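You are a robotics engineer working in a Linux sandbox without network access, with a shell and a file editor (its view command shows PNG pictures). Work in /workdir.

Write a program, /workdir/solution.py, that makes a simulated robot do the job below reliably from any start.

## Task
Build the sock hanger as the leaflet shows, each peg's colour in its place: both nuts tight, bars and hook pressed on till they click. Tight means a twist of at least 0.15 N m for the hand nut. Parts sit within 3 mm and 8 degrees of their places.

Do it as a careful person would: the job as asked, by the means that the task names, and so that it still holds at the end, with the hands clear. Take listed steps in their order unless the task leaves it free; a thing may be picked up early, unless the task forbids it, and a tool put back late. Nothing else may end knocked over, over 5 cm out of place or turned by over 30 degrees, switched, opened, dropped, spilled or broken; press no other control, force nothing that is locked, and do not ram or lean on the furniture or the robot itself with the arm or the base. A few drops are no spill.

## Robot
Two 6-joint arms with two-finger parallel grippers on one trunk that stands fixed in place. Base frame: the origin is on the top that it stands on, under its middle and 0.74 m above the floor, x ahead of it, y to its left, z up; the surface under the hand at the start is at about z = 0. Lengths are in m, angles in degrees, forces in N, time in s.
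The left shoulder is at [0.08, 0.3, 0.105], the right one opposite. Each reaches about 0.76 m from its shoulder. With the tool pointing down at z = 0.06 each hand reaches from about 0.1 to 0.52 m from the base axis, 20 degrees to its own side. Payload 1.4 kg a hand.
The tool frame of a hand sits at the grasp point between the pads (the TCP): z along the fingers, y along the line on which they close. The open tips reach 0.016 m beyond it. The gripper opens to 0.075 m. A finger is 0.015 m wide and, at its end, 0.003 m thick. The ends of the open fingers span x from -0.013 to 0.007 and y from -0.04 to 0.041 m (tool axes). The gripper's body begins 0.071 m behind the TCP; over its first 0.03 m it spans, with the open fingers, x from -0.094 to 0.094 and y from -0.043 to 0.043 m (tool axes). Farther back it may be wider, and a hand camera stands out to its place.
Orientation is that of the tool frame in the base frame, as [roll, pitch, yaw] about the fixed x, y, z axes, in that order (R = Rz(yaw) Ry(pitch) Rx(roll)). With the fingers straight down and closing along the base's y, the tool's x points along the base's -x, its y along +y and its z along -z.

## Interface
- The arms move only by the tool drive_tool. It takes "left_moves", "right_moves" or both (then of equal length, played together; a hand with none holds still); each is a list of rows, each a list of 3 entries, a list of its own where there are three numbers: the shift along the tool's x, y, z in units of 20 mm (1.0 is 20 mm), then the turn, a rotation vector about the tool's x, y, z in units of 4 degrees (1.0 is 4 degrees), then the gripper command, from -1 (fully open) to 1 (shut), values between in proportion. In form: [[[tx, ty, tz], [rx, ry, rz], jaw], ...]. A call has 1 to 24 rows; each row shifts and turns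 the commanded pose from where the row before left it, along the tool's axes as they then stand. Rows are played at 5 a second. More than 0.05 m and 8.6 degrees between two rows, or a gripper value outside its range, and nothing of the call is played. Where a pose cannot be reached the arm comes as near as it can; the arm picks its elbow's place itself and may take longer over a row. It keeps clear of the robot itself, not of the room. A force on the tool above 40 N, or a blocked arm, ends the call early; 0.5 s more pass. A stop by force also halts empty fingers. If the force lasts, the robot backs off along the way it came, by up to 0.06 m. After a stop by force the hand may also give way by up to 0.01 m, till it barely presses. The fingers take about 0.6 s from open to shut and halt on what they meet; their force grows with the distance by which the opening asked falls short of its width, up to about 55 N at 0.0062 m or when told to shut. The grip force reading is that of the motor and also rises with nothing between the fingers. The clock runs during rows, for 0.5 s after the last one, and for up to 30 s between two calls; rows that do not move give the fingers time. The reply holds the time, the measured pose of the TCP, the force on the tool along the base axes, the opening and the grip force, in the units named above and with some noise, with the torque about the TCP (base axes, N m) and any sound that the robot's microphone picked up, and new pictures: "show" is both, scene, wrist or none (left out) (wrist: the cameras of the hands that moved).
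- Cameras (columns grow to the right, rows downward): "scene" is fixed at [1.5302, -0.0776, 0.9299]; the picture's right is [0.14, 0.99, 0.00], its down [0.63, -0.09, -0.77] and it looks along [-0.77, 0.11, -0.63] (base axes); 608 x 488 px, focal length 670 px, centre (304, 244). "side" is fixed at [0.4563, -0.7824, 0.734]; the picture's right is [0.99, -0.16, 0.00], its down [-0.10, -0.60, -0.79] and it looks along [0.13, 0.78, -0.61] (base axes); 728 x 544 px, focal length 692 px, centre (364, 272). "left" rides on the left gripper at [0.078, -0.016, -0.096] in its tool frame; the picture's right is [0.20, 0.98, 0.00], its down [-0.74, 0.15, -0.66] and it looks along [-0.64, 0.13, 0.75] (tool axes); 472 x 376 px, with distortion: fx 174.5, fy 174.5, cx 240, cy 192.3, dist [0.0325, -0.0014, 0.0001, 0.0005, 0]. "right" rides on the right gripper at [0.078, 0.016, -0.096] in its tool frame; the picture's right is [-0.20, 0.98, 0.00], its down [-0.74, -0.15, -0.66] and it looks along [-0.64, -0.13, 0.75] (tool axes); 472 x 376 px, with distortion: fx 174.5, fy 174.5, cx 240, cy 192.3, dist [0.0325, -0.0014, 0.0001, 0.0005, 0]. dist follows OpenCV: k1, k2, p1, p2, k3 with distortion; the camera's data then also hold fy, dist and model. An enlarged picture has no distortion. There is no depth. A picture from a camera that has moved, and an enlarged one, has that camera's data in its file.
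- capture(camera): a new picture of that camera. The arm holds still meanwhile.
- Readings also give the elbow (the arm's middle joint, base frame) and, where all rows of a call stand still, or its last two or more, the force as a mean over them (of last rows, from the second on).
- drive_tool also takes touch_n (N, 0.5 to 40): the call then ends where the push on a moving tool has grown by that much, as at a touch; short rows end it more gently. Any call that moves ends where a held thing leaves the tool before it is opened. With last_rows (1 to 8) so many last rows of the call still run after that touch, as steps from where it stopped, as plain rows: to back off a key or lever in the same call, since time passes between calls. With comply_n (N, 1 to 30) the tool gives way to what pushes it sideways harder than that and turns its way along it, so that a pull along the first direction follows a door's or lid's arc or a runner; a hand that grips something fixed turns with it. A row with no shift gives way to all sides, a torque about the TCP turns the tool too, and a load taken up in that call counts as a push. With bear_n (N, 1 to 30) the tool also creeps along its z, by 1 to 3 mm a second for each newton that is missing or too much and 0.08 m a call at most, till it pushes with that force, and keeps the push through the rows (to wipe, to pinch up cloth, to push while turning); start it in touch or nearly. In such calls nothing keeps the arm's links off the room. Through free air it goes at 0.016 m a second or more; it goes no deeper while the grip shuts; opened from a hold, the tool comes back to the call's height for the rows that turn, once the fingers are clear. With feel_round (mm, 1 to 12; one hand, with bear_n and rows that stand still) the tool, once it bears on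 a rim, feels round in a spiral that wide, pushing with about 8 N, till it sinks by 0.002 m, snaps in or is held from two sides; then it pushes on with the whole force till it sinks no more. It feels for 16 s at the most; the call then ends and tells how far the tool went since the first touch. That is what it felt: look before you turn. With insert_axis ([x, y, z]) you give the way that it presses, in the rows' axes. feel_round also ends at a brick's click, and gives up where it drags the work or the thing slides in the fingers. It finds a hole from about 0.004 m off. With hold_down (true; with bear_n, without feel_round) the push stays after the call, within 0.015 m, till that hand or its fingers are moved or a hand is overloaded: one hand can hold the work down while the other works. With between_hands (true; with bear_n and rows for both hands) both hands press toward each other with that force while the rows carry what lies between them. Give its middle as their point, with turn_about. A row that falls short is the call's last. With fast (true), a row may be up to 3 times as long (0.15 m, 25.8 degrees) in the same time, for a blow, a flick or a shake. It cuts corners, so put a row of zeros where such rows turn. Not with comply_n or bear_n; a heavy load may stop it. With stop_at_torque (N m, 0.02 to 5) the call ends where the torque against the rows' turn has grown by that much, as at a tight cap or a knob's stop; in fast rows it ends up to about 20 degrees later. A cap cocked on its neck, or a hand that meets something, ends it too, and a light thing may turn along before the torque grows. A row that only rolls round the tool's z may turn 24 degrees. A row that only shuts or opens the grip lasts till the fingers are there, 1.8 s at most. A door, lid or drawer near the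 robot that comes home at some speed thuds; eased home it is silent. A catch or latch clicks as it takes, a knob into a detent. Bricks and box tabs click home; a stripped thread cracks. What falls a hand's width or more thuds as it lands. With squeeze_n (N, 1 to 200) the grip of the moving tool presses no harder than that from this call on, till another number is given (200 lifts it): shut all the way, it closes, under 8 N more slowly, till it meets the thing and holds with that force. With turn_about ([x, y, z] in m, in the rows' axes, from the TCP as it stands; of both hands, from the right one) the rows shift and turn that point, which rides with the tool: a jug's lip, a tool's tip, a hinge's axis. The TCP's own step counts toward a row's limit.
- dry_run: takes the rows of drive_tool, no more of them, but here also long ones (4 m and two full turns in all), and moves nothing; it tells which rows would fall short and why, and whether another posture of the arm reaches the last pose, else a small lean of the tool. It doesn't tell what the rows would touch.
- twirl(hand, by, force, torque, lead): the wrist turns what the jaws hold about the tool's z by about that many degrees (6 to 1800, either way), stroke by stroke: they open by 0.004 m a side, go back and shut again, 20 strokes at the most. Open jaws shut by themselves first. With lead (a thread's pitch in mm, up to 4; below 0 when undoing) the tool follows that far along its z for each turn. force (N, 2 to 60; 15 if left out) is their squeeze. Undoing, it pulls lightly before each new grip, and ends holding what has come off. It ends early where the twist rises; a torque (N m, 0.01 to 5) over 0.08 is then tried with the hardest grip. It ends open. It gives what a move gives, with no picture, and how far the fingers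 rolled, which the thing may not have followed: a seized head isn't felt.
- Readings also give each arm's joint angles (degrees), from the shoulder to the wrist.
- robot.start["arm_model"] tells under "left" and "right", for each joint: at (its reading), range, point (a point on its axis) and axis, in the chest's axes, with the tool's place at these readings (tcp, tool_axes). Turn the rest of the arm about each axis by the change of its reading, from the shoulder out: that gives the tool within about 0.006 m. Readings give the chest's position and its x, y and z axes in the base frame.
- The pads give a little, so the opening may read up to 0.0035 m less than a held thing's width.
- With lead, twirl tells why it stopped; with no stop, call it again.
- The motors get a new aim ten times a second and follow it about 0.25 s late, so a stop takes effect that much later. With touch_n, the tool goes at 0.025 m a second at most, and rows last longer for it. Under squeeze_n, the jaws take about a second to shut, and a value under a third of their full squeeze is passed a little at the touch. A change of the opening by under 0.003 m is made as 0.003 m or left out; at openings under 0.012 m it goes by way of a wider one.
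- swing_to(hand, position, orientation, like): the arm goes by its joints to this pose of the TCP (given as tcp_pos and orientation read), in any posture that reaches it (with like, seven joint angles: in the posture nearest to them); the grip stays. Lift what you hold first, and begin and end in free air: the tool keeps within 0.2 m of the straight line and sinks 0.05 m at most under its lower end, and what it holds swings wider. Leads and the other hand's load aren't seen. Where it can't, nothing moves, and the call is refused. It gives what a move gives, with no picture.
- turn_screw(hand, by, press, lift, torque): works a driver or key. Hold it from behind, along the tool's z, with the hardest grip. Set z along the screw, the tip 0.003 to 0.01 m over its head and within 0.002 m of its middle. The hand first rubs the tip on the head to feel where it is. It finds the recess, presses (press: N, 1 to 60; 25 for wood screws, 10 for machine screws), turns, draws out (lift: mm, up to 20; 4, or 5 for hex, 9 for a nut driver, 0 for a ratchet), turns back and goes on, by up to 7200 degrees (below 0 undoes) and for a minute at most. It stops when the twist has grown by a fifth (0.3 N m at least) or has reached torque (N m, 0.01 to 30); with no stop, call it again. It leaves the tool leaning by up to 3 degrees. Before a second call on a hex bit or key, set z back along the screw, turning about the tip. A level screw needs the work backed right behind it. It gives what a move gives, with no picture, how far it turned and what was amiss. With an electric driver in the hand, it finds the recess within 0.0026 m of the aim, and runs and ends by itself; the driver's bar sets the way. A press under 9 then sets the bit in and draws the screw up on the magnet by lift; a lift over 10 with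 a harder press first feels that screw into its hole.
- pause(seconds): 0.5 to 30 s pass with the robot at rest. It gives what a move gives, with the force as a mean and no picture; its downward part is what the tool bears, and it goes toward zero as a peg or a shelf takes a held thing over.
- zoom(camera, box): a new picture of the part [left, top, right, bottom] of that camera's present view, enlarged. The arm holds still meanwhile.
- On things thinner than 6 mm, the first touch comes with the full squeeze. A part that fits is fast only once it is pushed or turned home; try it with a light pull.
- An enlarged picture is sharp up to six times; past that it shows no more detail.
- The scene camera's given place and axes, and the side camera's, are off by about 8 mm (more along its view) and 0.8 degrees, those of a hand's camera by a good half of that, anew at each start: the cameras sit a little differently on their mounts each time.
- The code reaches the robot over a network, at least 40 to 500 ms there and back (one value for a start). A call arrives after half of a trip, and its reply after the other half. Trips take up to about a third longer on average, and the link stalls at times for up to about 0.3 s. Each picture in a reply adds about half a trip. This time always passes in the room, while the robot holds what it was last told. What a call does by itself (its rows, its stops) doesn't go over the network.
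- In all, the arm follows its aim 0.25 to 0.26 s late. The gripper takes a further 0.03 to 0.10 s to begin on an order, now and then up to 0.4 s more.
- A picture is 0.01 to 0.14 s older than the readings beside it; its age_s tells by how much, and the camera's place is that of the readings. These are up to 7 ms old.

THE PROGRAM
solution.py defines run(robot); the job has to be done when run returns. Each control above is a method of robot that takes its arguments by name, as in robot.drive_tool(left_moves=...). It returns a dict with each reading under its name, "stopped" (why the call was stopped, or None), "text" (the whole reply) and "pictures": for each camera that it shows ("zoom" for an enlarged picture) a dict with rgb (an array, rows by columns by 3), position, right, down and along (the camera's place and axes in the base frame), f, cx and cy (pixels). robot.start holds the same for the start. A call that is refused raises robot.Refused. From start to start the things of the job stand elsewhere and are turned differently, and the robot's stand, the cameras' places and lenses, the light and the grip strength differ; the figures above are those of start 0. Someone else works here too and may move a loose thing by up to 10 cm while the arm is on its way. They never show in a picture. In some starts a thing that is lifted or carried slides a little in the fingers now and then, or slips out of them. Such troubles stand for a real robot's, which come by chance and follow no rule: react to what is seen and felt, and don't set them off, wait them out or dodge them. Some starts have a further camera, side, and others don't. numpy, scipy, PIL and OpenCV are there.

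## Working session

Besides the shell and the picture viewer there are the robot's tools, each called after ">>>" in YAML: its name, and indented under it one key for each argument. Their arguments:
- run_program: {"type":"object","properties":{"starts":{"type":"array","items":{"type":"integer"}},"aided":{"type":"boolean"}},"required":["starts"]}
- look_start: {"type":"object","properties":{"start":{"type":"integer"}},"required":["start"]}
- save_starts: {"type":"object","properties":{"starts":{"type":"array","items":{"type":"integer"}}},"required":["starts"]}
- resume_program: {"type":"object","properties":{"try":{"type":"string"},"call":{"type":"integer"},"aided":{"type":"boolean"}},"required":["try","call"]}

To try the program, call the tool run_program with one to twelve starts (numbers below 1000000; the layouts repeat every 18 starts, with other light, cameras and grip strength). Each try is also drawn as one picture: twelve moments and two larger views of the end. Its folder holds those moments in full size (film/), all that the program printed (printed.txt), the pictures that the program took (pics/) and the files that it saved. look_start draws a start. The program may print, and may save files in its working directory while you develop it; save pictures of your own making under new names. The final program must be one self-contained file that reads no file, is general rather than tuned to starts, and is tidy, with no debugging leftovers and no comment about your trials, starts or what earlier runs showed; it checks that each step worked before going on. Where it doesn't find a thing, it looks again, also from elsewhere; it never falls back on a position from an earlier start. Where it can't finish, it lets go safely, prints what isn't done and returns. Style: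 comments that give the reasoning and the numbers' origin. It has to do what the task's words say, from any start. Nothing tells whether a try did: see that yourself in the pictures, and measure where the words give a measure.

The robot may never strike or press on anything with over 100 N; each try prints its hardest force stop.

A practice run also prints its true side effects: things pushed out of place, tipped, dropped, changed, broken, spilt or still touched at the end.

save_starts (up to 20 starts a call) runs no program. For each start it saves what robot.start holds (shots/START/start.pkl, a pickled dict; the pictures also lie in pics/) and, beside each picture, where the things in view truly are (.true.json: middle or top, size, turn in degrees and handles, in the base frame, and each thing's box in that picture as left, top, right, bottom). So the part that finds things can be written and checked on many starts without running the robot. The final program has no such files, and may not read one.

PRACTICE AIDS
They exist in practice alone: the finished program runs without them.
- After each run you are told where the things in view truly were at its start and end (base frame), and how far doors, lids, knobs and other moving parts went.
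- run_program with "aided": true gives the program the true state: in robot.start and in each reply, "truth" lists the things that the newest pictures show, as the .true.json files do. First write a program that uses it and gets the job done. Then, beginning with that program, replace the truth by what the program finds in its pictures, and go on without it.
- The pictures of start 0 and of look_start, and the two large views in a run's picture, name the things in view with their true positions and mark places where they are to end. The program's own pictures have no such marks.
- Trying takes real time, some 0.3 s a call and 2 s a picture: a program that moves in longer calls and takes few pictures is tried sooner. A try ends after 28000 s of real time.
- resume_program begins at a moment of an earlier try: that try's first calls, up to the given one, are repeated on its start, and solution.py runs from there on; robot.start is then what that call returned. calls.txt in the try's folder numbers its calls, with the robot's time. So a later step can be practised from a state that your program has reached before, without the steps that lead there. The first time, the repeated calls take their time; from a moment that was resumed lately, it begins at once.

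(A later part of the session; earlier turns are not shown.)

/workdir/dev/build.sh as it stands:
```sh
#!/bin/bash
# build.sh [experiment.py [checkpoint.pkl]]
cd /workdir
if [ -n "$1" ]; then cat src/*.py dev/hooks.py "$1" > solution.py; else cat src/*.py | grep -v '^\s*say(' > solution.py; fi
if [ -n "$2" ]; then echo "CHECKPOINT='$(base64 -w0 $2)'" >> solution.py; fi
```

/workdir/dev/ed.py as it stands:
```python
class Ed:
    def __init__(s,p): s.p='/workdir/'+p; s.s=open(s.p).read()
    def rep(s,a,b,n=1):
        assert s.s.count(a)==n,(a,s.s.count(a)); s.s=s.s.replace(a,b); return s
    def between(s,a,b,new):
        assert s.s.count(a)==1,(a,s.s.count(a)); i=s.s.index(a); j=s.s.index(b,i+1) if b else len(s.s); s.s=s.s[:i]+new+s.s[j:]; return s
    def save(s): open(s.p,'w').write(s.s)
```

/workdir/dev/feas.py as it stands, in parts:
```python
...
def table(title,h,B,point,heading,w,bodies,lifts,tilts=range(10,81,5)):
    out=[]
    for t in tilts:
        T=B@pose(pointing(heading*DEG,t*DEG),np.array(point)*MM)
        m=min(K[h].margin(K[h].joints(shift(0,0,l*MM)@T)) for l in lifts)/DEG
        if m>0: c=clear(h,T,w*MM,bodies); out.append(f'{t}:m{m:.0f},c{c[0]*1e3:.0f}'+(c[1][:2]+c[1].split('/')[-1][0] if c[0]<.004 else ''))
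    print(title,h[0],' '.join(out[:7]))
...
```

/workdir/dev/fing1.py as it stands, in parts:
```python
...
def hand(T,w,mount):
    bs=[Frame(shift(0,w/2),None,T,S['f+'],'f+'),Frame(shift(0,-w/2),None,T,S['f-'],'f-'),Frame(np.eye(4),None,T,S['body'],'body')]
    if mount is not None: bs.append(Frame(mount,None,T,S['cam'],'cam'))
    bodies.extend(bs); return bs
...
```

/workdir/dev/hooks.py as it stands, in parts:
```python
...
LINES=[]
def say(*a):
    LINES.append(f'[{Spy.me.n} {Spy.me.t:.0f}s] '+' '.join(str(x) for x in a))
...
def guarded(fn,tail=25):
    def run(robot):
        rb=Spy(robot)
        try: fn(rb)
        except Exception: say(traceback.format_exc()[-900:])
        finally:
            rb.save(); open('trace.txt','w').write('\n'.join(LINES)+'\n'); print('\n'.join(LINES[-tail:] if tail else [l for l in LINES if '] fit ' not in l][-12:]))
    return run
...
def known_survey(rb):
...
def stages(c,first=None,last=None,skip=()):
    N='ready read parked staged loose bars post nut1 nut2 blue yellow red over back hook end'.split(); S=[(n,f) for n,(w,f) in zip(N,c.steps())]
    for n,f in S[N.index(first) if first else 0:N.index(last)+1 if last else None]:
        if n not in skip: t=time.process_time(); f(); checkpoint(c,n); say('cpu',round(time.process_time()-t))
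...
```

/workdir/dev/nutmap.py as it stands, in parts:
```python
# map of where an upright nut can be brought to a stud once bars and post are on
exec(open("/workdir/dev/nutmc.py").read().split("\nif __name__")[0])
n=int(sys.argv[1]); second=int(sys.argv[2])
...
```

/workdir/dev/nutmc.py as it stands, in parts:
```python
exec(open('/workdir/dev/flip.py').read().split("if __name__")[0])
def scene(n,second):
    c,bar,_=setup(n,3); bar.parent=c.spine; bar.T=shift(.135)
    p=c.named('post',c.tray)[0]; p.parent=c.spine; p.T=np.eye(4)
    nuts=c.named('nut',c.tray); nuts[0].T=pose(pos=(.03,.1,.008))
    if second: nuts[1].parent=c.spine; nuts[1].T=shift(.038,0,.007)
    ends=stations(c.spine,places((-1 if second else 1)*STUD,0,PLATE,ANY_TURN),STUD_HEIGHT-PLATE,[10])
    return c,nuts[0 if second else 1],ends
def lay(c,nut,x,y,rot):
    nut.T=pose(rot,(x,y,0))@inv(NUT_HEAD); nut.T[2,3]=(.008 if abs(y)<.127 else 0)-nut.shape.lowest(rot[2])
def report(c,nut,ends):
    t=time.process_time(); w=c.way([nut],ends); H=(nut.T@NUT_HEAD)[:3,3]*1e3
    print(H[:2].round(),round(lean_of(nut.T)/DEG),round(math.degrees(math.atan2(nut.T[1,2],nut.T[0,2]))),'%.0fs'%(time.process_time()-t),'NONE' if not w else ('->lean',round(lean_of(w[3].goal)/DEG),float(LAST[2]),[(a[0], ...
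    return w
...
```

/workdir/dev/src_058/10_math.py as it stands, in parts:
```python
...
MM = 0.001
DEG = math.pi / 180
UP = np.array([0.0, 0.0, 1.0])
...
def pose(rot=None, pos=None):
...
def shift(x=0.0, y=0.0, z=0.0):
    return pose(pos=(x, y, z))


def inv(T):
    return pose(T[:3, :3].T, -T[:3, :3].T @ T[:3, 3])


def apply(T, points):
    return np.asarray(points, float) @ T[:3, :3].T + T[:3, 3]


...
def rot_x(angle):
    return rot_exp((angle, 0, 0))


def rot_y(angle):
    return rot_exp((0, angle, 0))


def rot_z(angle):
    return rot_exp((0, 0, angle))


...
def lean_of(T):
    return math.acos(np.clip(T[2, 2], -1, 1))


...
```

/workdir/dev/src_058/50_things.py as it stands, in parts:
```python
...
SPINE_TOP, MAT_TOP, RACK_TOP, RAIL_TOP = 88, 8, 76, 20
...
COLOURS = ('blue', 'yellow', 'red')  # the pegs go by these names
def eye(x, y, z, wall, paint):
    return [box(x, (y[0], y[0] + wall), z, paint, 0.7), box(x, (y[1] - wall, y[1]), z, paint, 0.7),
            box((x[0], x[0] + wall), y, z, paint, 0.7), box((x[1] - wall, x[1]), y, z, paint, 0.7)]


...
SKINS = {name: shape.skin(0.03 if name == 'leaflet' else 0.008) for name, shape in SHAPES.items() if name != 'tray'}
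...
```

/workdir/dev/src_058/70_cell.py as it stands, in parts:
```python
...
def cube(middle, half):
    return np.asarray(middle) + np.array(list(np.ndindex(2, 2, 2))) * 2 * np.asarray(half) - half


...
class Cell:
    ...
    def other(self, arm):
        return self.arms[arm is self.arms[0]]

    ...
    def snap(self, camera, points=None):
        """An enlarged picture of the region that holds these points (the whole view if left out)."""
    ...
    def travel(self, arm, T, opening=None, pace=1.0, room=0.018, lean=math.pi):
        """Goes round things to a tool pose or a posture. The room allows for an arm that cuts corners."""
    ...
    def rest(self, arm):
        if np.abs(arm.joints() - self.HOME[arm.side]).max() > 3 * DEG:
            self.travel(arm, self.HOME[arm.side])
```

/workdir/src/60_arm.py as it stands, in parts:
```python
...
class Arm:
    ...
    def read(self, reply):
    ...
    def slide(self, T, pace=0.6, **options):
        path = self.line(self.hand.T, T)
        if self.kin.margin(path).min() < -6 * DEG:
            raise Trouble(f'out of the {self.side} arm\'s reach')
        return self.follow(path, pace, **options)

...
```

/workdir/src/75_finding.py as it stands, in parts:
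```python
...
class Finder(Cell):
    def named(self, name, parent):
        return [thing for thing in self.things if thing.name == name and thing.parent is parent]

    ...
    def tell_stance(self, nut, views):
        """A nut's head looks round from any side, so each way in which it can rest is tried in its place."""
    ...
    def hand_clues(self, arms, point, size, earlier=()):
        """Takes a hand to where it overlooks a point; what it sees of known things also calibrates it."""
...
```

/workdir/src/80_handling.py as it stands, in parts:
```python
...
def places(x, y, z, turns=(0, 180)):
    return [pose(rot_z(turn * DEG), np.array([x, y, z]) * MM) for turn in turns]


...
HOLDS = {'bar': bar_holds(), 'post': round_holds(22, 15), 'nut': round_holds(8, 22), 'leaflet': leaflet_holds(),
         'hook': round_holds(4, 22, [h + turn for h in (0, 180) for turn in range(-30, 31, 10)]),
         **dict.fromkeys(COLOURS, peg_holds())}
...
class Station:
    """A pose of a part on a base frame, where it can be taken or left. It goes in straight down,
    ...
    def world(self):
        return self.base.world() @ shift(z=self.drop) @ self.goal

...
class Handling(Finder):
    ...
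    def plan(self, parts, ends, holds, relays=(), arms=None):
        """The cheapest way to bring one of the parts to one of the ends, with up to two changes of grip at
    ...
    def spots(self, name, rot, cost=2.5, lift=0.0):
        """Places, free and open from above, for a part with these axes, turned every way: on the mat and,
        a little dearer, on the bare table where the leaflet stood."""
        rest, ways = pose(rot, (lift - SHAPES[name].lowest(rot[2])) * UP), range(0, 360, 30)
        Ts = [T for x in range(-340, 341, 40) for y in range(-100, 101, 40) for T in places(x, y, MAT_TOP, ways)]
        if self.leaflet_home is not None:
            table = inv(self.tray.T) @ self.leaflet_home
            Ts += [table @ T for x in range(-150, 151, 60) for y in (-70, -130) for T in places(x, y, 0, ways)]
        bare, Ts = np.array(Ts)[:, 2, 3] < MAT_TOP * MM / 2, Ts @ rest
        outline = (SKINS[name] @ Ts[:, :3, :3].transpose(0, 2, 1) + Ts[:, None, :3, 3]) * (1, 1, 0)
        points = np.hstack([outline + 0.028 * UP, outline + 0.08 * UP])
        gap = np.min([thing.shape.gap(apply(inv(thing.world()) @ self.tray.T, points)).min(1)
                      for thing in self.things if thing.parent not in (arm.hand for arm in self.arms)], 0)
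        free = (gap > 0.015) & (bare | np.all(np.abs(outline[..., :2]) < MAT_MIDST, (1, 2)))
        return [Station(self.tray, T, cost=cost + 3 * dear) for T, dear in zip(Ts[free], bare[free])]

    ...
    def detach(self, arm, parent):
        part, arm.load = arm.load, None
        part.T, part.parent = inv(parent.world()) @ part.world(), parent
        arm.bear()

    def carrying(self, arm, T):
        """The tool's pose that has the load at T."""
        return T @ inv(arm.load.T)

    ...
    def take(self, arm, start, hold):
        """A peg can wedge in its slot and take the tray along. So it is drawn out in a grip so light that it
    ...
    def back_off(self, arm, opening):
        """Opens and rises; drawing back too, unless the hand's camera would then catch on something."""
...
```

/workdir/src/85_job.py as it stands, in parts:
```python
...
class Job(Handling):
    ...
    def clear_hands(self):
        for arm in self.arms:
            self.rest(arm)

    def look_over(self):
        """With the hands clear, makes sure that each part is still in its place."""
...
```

```bash
cd /workdir; python3 - <<'E'
import sys; sys.path.insert(0,'/workdir/dev')
from ed import Ed
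e=Ed('src/80_handling.py')
e.rep('''        bare, Ts = np.array(Ts)[:, 2, 3] < MAT_TOP * MM / 2, Ts @ rest
        outline = (SKINS[name] @ Ts[:, :3, :3].transpose(0, 2, 1) + Ts[:, None, :3, 3]) * (1, 1, 0)
        points = np.hstack([outline + 0.028 * UP, outline + 0.08 * UP])
''','''        ground, Ts = np.array(Ts)[:, None, :3, 3] * UP, Ts @ rest
        outline = (SKINS[name] @ Ts[:, :3, :3].transpose(0, 2, 1) + Ts[:, None, :3, 3]) * (1, 1, 0) + ground
        points, bare = np.hstack([outline + 0.02 * UP, outline + 0.072 * UP]), ground[:, 0, 2] < MAT_TOP * MM / 2
''')
e.save()
E
cat > dev/nutmc4.py <<'E'
# nuts set out on the table, then displaced: is there a way?
exec(open("/workdir/dev/nutmc.py").read().split("\nif __name__")[0])
rng=np.random.default_rng(int(sys.argv[1])); mode=sys.argv[3]
for k in range(int(sys.argv[2])):
    second=k%2; c,nut,ends=scene(int(rng.integers(18)),second); table=inv(c.tray.T)@c.leaflet_home
    P=[table@places(x,-20,0)[0] for x in rng.permutation([110,20])]
    for o in c.named('nut',c.tray):
        if o is not nut: o.T=P[1]
    p=P[0][:2,3]
    while True:
        x,y=p+rot_z(rng.uniform(0,7))[:2,0]*rng.uniform(.05,.095)
        rot={'up':np.eye(3),'down':rot_x(math.pi)}.get(mode,rot_z(rng.uniform(0,7))@rot_y(90*DEG))
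        lay(c,nut,x,y,rot)
        if abs(y+.127)>.011 and np.hypot(x-P[1][0,3],y-P[1][1,3])>.03: break
    report(c,nut,ends)
E
export OMP_NUM_THREADS=1 OPENBLAS_NUM_THREADS=1
(timeout 560 python3 dev/nutmc4.py 1 24 lie > /tmp/a.txt 2>&1 &) ; (timeout 100 python3 dev/nutmc4.py 2 20 up;  timeout 450 python3 dev/nutmc4.py 3 12 down) > /tmp/b.txt 2>&1; sleep 10; cut -c1-230 /tmp/a.txt; echo; cut -c1-230 /tmp/b.txt
```

```text
[  91. -171.] 90 20 5s ('->lean', 0, 3.4000000953674316, [('right', [77.0, -177.0, 11.0], 3), ('right', [38.0, 0.0, 105.0], 87)])
[-144. -167.] 90 164 19s ('->lean', 0, 6.099999904632568, [('left', [-130.0, -171.0, 11.0], 51), ('left', [-340.0, 60.0, 8.0], 39)])
[  37. -170.] 90 -144 39s ('->lean', 90, 12.600000381469727, [('right', [49.0, -162.0, 11.0], 18), ('right', [20.0, -100.0, 21.0], 18), ('left', [20.0, -100.0, 21.0], 48), ('left', [-340.0, 60.0, 8.0], 42)])
[ -20. -239.] 90 -178 5s ('->lean', 0, 3.0999999046325684, [('right', [-5.0, -239.0, 11.0], 3), ('right', [-38.0, 0.0, 105.0], 87)])
[ -11. -179.] 90 105 13s ('->lean', 0, 5.800000190734863, [('right', [-8.0, -193.0, 11.0], 0), ('right', [38.0, 0.0, 105.0], 90)])
[ 128. -157.] 90 -143 14s ('->lean', 0, 6.400000095367432, [('right', [140.0, -149.0, 11.0], 48), ('right', [180.0, -100.0, 8.0], 42)])
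[  78. -101.] 90 -153 6s ('->lean', 0, 6.5, [('right', [91.0, -94.0, 19.0], 51), ('right', [180.0, -100.0, 8.0], 39)])
[ -82. -263.] 90 -114 14s ('->lean', 0, 4.800000190734863, [('left', [-76.0, -250.0, 11.0], 6), ('left', [-38.0, 0.0, 105.0], 84)])
[   3. -164.] 90 -176 16s ('->lean', 0, 10.399999618530273, [('right', [18.0, -163.0, 11.0], 10), ('right', [38.0, 0.0, 105.0], 87)])
[  27. -279.] 90 -122 14s ('->lean', 0, 6.5, [('right', [35.0, -267.0, 11.0], 48), ('right', [180.0, -100.0, 8.0], 42)])
[  91. -213.] 90 -155 11s ('->lean', 0, 6.400000095367432, [('right', [104.0, -207.0, 11.0], 48), ('right', [180.0, -100.0, 8.0], 42)])
[  -1. -116.] 90 -86 11s ('->lean', 0, 6.400000095367432, [('right', [-2.0, -101.0, 19.0], 48), ('right', [180.0, -100.0, 8.0], 42)])
[ -48. -101.] 90 77 58s ('->lean', 90, 13.100000381469727, [('right', [-51.0, -115.0, 19.0], 0), ('right', [-63.0, -295.0, 13.0], 0), ('right', [-63.0, -295.0, 13.0], 3), ('right', [38.0, 0.0, 105.0], 87)])
[-114. -204.] 90 3 12s ('->lean', 0, 3.0, [('right', [-128.0, -205.0, 11.0], 3), ('right', [-38.0, 0.0, 105.0], 87)])
[ -39. -273.] 90 113 9s ('->lean', 0, 3.0, [('right', [-33.0, -287.0, 11.0], 3), ('right', [38.0, 0.0, 105.0], 87)])
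[  18. -276.] 90 26 7s ('->lean', 0, 3.0, [('right', [5.0, -282.0, 11.0], 3), ('right', [-38.0, 0.0, 105.0], 87)])
[   9. -228.] 90 -90 16s ('->lean', 0, 6.400000095367432, [('right', [9.0, -213.0, 11.0], 48), ('right', [180.0, -100.0, 8.0], 42)])
[ 117. -235.] 90 -95 17s ('->lean', 0, 6.400000095367432, [('right', [118.0, -220.0, 11.0], 48), ('right', [180.0, -100.0, 8.0], 42)])
[  68. -229.] 90 -27 5s ('->lean', 0, 3.0, [('right', [55.0, -223.0, 11.0], 3), ('right', [38.0, 0.0, 105.0], 87)])
[  -3. -211.] 90 150 5s ('->lean', 0, 3.0, [('right', [9.0, -218.0, 11.0], 3), ('right', [-38.0, 0.0, 105.0], 87)])
[ -60. -242.] 90 159 5s ('->lean', 0, 2.9000000953674316, [('right', [-47.0, -247.0, 11.0], 3), ('right', [38.0, 0.0, 105.0], 87)])
[  20. -264.] 90 -69 9s ('->lean', 0, 4.800000190734863, [('right', [15.0, -251.0, 11.0], 33), ('right', [-38.0, 0.0, 105.0], 57)])
[  92. -237.] 90 -142 12s ('->lean', 0, 6.400000095367432, [('right', [104.0, -228.0, 11.0], 48), ('right', [180.0, -100.0, 8.0], 42)])
[  70. -150.] 90 103 40s ('->lean', 90, 13.100000381469727, [('left', [74.0, -165.0, 11.0], 48), ('left', [-340.0, 60.0, 21.0], 48), ('left', [-340.0, 60.0, 21.0], 3), ('left', [-38.0, 0.0, 105.0], 87)])

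[-110. -115.] 0 0 2s ('->lean', 0, 2.5, [('right', [-110.0, -115.0, 8.0], 47), ('right', [38.0, 0.0, 105.0], 47)])
[  69. -247.] 0 0 2s ('->lean', 0, 2.4000000953674316, [('right', [69.0, -247.0, 0.0], 44), ('right', [-38.0, 0.0, 105.0], 44)])
[ -64. -263.] 0 0 2s ('->lean', 0, 2.5, [('right', [-64.0, -263.0, 0.0], 47), ('right', [38.0, 0.0, 105.0], 47)])
[  20. -258.] 0 0 3s ('->lean', 0, 2.4000000953674316, [('right', [20.0, -258.0, 0.0], 44), ('right', [-38.0, 0.0, 105.0], 44)])
[ -47. -266.] 0 0 2s ('->lean', 0, 2.5, [('right', [-47.0, -266.0, 0.0], 47), ('right', [38.0, 0.0, 105.0], 47)])
[-135. -221.] 0 0 3s ('->lean', 0, 2.200000047683716, [('left', [-135.0, -221.0, 0.0], 38), ('left', [-38.0, 0.0, 105.0], 38)])
[  -5. -153.] 0 0 2s ('->lean', 0, 2.5, [('right', [-5.0, -153.0, 0.0], 47), ('right', [38.0, 0.0, 105.0], 47)])
[  42. -280.] 0 0 2s ('->lean', 0, 2.4000000953674316, [('right', [42.0, -280.0, 0.0], 44), ('right', [-38.0, 0.0, 105.0], 44)])
[-120. -229.] 0 0 2s ('->lean', 0, 2.5, [('right', [-120.0, -229.0, 0.0], 47), ('right', [38.0, 0.0, 105.0], 47)])
[ 122. -196.] 0 0 2s ('->lean', 0, 2.4000000953674316, [('right', [122.0, -196.0, 0.0], 44), ('right', [-38.0, 0.0, 105.0], 44)])
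[  51. -252.] 0 0 1s ('->lean', 0, 2.5, [('right', [51.0, -252.0, 0.0], 47), ('right', [38.0, 0.0, 105.0], 47)])
[  40. -158.] 0 0 3s ('->lean', 0, 2.4000000953674316, [('right', [40.0, -158.0, 0.0], 44), ('right', [-38.0, 0.0, 105.0], 44)])
[ 122. -195.] 0 0 1s ('->lean', 0, 2.5, [('right', [122.0, -195.0, 0.0], 47), ('right', [38.0, 0.0, 105.0], 47)])
[ -78. -267.] 0 0 2s ('->lean', 0, 2.299999952316284, [('left', [-78.0, -267.0, 0.0], 38), ('left', [-38.0, 0.0, 105.0], 38)])
[ -23. -139.] 0 0 1s ('->lean', 0, 2.5, [('right', [-23.0, -139.0, 0.0], 47), ('right', [38.0, 0.0, 105.0], 47)])
[ 119. -170.] 0 0 2s ('->lean', 0, 2.4000000953674316, [('right', [119.0, -170.0, 0.0], 44), ('right', [-38.0, 0.0, 105.0], 44)])
[-128. -204.] 0 0 2s ('->lean', 0, 2.5, [('right', [-128.0, -204.0, 0.0], 47), ('right', [38.0, 0.0, 105.0], 47)])
[  77. -257.] 0 0 2s ('->lean', 0, 2.4000000953674316, [('right', [77.0, -257.0, 0.0], 44), ('right', [-38.0, 0.0, 105.0], 44)])
[   9. -160.] 0 0 2s ('->lean', 0, 2.5, [('right', [9.0, -160.0, 0.0], 47), ('right', [38.0, 0.0, 105.0], 47)])
[ 105. -180.] 0 0 2s ('->lean', 0, 2.4000000953674316, [('right', [105.0, -180.0, 0.0], 44), ('right', [-38.0, 0.0, 105.0], 44)])
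[ 16. -99.] 180 -90 33s ('->lean', 110, 34.400001525878906, [('right', [16.0, -99.0, 30.0], 42), ('right', [180.0, -100.0, 39.0], 49)])
[-107. -184.] 180 -90 80s ('->lean', 110, 33.79999923706055, [('right', [-107.0, -184.0, 22.0], 39), ('right', [20.0, -100.0, 39.0], 35)])
[ 104. -146.] 180 -90 90s ('->lean', 110, 35.20000076293945, [('right', [104.0, -146.0, 22.0], 27), ('right', [300.0, -100.0, 39.0], 68)])
[ -95. -254.] 180 -90 68s ('->lean', 110, 33.79999923706055, [('right', [-95.0, -254.0, 22.0], 39), ('right', [-20.0, -100.0, 39.0], 39)])
[  10. -265.] 180 -90 67s ('->lean', 110, 33.900001525878906, [('right', [10.0, -265.0, 22.0], 30), ('right', [-20.0, -100.0, 39.0], 45)])
[  92. -153.] 180 -90 50s ('->lean', 110, 34.0, [('right', [92.0, -153.0, 22.0], 39), ('right', [-20.0, -100.0, 39.0], 44)])
```

```bash
cd /workdir; cat dev/mock.py; cat dev/ends.py; cat dev/tv.sh; cat dev/lint.py
```

```text
"""Kinematic stand-in for the robot: catches Python errors and joint limits before a real run."""
import pickle,sys,os,numpy as np,time
src=open('solution.py').read(); G={}; exec(compile(src,'solution.py','exec'),G); globals().update({k:v for k,v in G.items() if not k.startswith('__')})
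class Mock:
    class Refused(Exception): pass
    def __init__(s,n=1):
        s.start=pickle.load(open(f'shots/{n}/start.pkl','rb')); s.t=0; s.n=0; s.pics=0; s.w={'left':.075,'right':.075}
        s.T={h:pose(Rotation.from_euler('xyz',s.start[h+'_orientation'],degrees=True).as_matrix(),s.start[h+'_tcp_pos']) for h in ('left','right')}
        s.K={h:Kinematics(s.start['arm_model'][h],s.start['chest position']) for h in s.T}
        s.mount={h:inv(s.T[h])@camera_pose(s.start['pictures'][h]) for h in s.T}
        s.q={h:s.K[h].joints(s.T[h]) for h in s.T}
    def adopt(s,c):
        for a in c.arms: s.q[a.side]=a.q.copy(); s.T[a.side]=a.kin.tool(a.q if a.aim is None else a.aim); s.w[a.side]=a.width
    def track(s,h):
        c=s.K[h].joints(s.T[h]); assert np.all(np.isfinite(c)); s.q[h]=np.clip(s.q[h],c-Arm.LAG[1],c-Arm.LAG[0])
    def reply(s,show=()):
        r={k:v for k,v in s.start.items() if k not in('pictures','arm_model')}; r['time']=s.t; s.n+=1; r['pictures']={}; R={}; r['text']=''; r.update({'heard':'snap'} if any(a.outer[0][2]>9 for a in getattr(Spy.me.cell,'arms',[])) else {})
        for h in s.T:
            R[h]=T=s.K[h].tool(s.q[h]); r[h+'_grip_width']=s.w[h]
            r[h+'_tcp_pos']=T[:3,3].tolist(); r[h+'_orientation']=Rotation.from_matrix(T[:3,:3]).as_euler('xyz',degrees=True).tolist(); r[h+'_joint angles']=s.K[h].to_reading(s.q[h])
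        for c in show:
            p=dict(s.start['pictures'][c]); s.pics+=1; p['rgb']=p['rgb']*0+100
            if c in s.T:
                E=R[c]@s.mount[c]; p.update(position=E[:3,3],right=E[:3,0],down=E[:3,1],along=E[:3,2])
            r['pictures'][c]=p
        return r
    def drive_tool(s,left_moves=None,right_moves=None,show=None,**kw):
        for h,rows in (('left',left_moves),('right',right_moves)):
            if rows is None: continue
            assert 1<=len(rows)<=24
            k=3 if kw.get('fast') else 1
            for t,w,j in rows:
                assert np.linalg.norm(t)*.02<=.05*k and np.linalg.norm(w)*4<=8.6*k and -1<=j<=1,(t,w,j)
                s.T[h]=step_pose(s.T[h],np.r_[np.array(t)*.02,np.array(w)*4*DEG]); assert s.K[h].margin(s.K[h].joints(s.T[h]))>-.2; s.track(h); s.w[h]=(1-j)/2*.075
            n=len(rows); c=Spy.me.cell
            if c is not None:
                a=c.arms[h=='right']; P=apply(a.hand.T,np.c_[np.full(200,.003),np.linspace(-.02,.02,200),np.full(200,.007)])
                for t in c.things:
                    if t.name not in('tray','spine'):
                        i=np.nonzero(t.shape.gap(apply(inv(t.world()),P))<.006)[0]
                        if len(i): s.w[h]=max(s.w[h],getattr(c,'expect',0) -(.0017 if t.name!='leaflet' else 0))
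        s.t+=.2*n+.7; return s.reply([h for h,m in (('left',left_moves),('right',right_moves)) if m] if show=='wrist' else ())
    def swing_to(s,hand,position,orientation,like=None):
        s.T[hand]=pose(Rotation.from_euler('xyz',orientation,degrees=True).as_matrix(),position); s.t+=1; s.track(hand); return s.reply()
    def pause(s,seconds): s.t+=seconds; return s.reply()
    def capture(s,camera): return s.reply([camera])
    def zoom(s,camera,box):
        r=s.reply([camera]); s.t+=.2; return {'stopped':None,'text':'','pictures':{'zoom':r['pictures'][camera]}}
_g=Handling.grip
def _grip(self,arm,part,hold,*a,**k):
    self.expect=hold.width; return _g(self,arm,part,hold,*a,**k)
Handling.grip=_grip
_t=Handling.turn
def _turn(self,arm,tools,sq,pace,**k):
    self.expect=.022; t,s=_t(self,arm,tools,sq,pace,**k); return t,bool(k)
Handling.turn=_turn
_ml=Job.move_leaflet
def _mv(self,*a): self.expect=.003; return _ml(self,*a)
Job.move_leaflet=_mv
# blank pictures: fits change nothing and claim success
_real=Fit.search
Fit.search=lambda self,scale:(_real(self,scale) if self.views[0].rgb.std()>1 else 0)
_sup=Fit.support
Fit.support=lambda self,body=None,view=None:(_sup(self,body,view) if self.views[0].rgb.std()>1 else (1.,200))
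m=Mock(int(sys.argv[1]) if len(sys.argv)>1 else 1); os.chdir('/tmp'); t0=time.time(); run(m); print('mock ok: calls',m.n,'pictures',m.pics,'time',round(m.t),'cpu',round(time.time()-t0,1))
"""OUT run...: the last enlarged picture of the hanger by the scene camera, and the last film frame, for each run."""
import sys,glob,os,json,cv2,numpy as np
tiles=[]
for d in sum((sorted(glob.glob('/workdir/runs/'+g)) for g in sys.argv[2:]),[]):
    fs=sorted(glob.glob(d+'/pics/*_zoom.png'),key=lambda f:int(os.path.basename(f).split('_')[0]))
    if not fs: continue
    z=cv2.resize(cv2.imread(fs[-2]),(400,320),interpolation=cv2.INTER_AREA)
    f=cv2.resize(cv2.imread(sorted(glob.glob(d+'/film/*.png'))[-1]),(260,208),interpolation=cv2.INTER_AREA)
    t=np.zeros((320,660,3),np.uint8); t[:,:400]=z; t[112:,400:]=f
    cv2.putText(t,os.path.basename(d),(410,60),0,.7,(255,255,255),2); tiles.append(t)
while len(tiles)%2: tiles.append(0*tiles[0])
cv2.imwrite('/workdir/view/'+sys.argv[1]+'.png',np.vstack([np.hstack(tiles[i:i+2]) for i in range(0,len(tiles),2)]))
tv () 
{ 
    awk -v a="$2" -v b="$3" '{n=substr($1,2)+0} n>=a&&n<=b' runs/$1/trace.txt | grep -v "  read\|  push\|\] cpu\| locate \|  turn" | awk '{k=$1; if($3=="fit"){if($0~/BAD/&&n[k]++<1)print} else print}' | cut -c1-${4:-190}
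}
"""Unused and undefined names in solution.py."""
import ast,builtins,collections,re
src=open('/workdir/solution.py').read(); tree=ast.parse(src)
loads=collections.Counter(n.id for n in ast.walk(tree) if isinstance(n,ast.Name) and isinstance(n.ctx,ast.Load))
attrs=collections.Counter(n.attr for n in ast.walk(tree) if isinstance(n,ast.Attribute) and isinstance(n.ctx,ast.Load))
G={}; exec(compile(src,'s','exec'),G)
for k in G:
    if not k.startswith('__') and not loads[k] and k!='run': print('unused global',k)
for n in ast.walk(tree):
    if isinstance(n,ast.ClassDef):
        for f in n.body:
            if isinstance(f,ast.FunctionDef) and not f.name.startswith('__') and not attrs[f.name]: print('unused method',n.name,f.name)
    if isinstance(n,ast.Attribute) and isinstance(n.ctx,ast.Store) and not attrs[n.attr]: print('unused attr',n.attr,n.lineno)
tops=[f for n in tree.body for f in ([n] if isinstance(n,ast.FunctionDef) else n.body if isinstance(n,ast.ClassDef) else []) if isinstance(f,ast.FunctionDef)]
for f in tops:
    st={n.id for n in ast.walk(f) if isinstance(n,ast.Name) and isinstance(n.ctx,ast.Store)}|{a.arg for a in ast.walk(f) if isinstance(a,ast.arg)}
    df={n.name for n in ast.walk(f) if isinstance(n,(ast.FunctionDef,ast.ExceptHandler)) and n is not f}
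    ld={n.id for n in ast.walk(f) if isinstance(n,ast.Name) and isinstance(n.ctx,ast.Load)}
    for k in st-ld-{'_','self'}: print('unused local',f.name,k)
    for k in ld-st-df-set(G)-set(dir(builtins)): print('UNDEFINED',f.name,k)
L=src.split('\n')
for i,l in enumerate(L):
    if len(l)>130: print('long',i+1,len(l))
    if l!=l.rstrip(): print('trailing',i+1)
    if l.startswith('# -----') and (L[i-1] or L[i-2] or not L[i-3]): print('blank lines before',i+1)
print(len(L),'lines')
```

```bash
cd /workdir; cat > dev/e35.py <<'E'
# the nuts are set out 5-9 cm off their believed places, mostly toppled; then post and nuts only
def main(rb):
    c=Job(rb); rb.cell=c
    rng=np.random.default_rng(int(abs(sum(rb.start['right_tcp_pos'])*1e5))+SEED)
    def set_out(self):
        nuts,table=self.named('nut',self.tray),inv(self.tray.T)@self.leaflet_home
        for k,x in enumerate((110,20)):
            goal=table@places(x,-20,0)[0]
            for _ in range(50):
                off=rot_z(rng.uniform(0,7))[:,0]*rng.uniform(.05,.09)
                if (off[0]*(1,-1)[k])<-.02: continue
                ang=rng.choice([0,60,60,75]); P=goal[:3,3]+off+(0,0,.008*(goal[1,3]+off[1]>-.135)+.003+.016*(ang>0))
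                ends=[Station(self.tray,pose(rot_z(a*DEG)@rot_y(ang*DEG)@rot_z(b*DEG),P)) for a in rng.uniform(0,360)+np.arange(0,61,20) for b in range(0,360,30)]
                w=self.plan(nuts,ends,HOLDS['nut'])
                if w[0]<15: break
            _,arm,start,hold,end=w; part=start.part; nuts.remove(part)
            self.rest(self.other(arm)); self.take(arm,start,hold)
            self.travel(arm,self.carrying(arm,shift(z=.015)@end.world())); arm.slide(self.carrying(arm,end.world()),.3)
            self.detach(arm,self.tray); self.back_off(arm,.045); part.T=goal.copy()
            say('SECRET',(P*1e3).round(),ang)
        self.clear_hands(); self.snap(self.fixed[-1],cube(apply(self.tray.T,(0,-.19,0)),(.17,.12,.02)))
    _rel=Handling.relocate
    def relocate(self,part):
        _rel(self,part); T=inv(c.tray.T)@part.world(); say('FOUND',part.name,(T[:3,3]*1e3).round(),'lean',round(lean_of(T)/DEG),'az',round(math.atan2(T[1,2],T[0,2])/DEG))
    Job.set_out_nuts,Handling.relocate=set_out,relocate
    if type(rb.r).__name__=='Mock':
        c=known_survey(rb); c.colours=COLOURS; left,right=c.arms
        left.slide(shift(z=0.04) @ left.hand.T); right.slide(shift(0, -0.01, 0.03) @ right.hand.T); c.rest(right)
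        stages(c,'parked','staged')
    else: stages(c,None,'staged')
    clues=[]
    for x in (-0.02,0.2): clues+=c.hand_clues(c.arms[1:],apply(c.tray.T,(x,0,0.05)),0.13,clues)
    stages(c,'post','nut2'); c.look_over()
    say('summary',[l.split('] ')[1][:44] for l in LINES if 'TROUBLE' in l or 'SECRET' in l or 'FOUND' in l])
SEED=0
run=guarded(main,1)
E
export OMP_NUM_THREADS=1 OPENBLAS_NUM_THREADS=1; dev/build.sh dev/e35.py; timeout 550 python3 dev/mock.py 3 | cut -c1-400; grep -E "plan|TROUB" /tmp/trace.txt | cut -c1-220
```

```text
[171 230s] summary ['SECRET [  61. -245.   19.', 'SECRET [-106. -163.    3.']
mock ok: calls 171 pictures 66 time 230 cpu 53.3
[5 8s] plan leaflet 1.6 76 [('left', [-64.0, -166.0, 0.0], (69, 10), 50), ('left', [-735.0, 197.0, 0.0], (69, 69), 92)]
[27 43s] plan nut 0.9 248 [('left', [-30.0, 100.0, 8.0], (35, 10), 56), ('left', [61.0, -245.0, 19.0], (43, -22), 64)]
[41 65s] plan nut 1.1 139 [('left', [30.0, 100.0, 8.0], (47, 10), 56), ('left', [-106.0, -163.0, 3.0], (47, 1), 109)]
[62 95s] plan post 1.7 170 [('left', [-335.0, 55.0, 8.0], (53, 60), 143), ('left', [0.0, 0.0, 89.0], (53, -30), 47)]
[86 121s] plan nut 2.5 594 [('right', [45.0, -193.0, -0.0], (47, 106), 113), ('right', [38.0, 0.0, 105.0], (47, 90), 56)]
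[125 167s] plan nut 2.3 574 [('left', [-45.0, -187.0, -0.0], (38, -14), 81), ('left', [-38.0, 0.0, 105.0], (38, 10), 56)]
```

```bash
cd /workdir
rm -rf dev/src_059; cp -r src dev/src_059; dev/build.sh dev/e35.py; df -h /workdir | tail -1
```

```text
/dev/vda        252G  5.0G   77G   7% /
```

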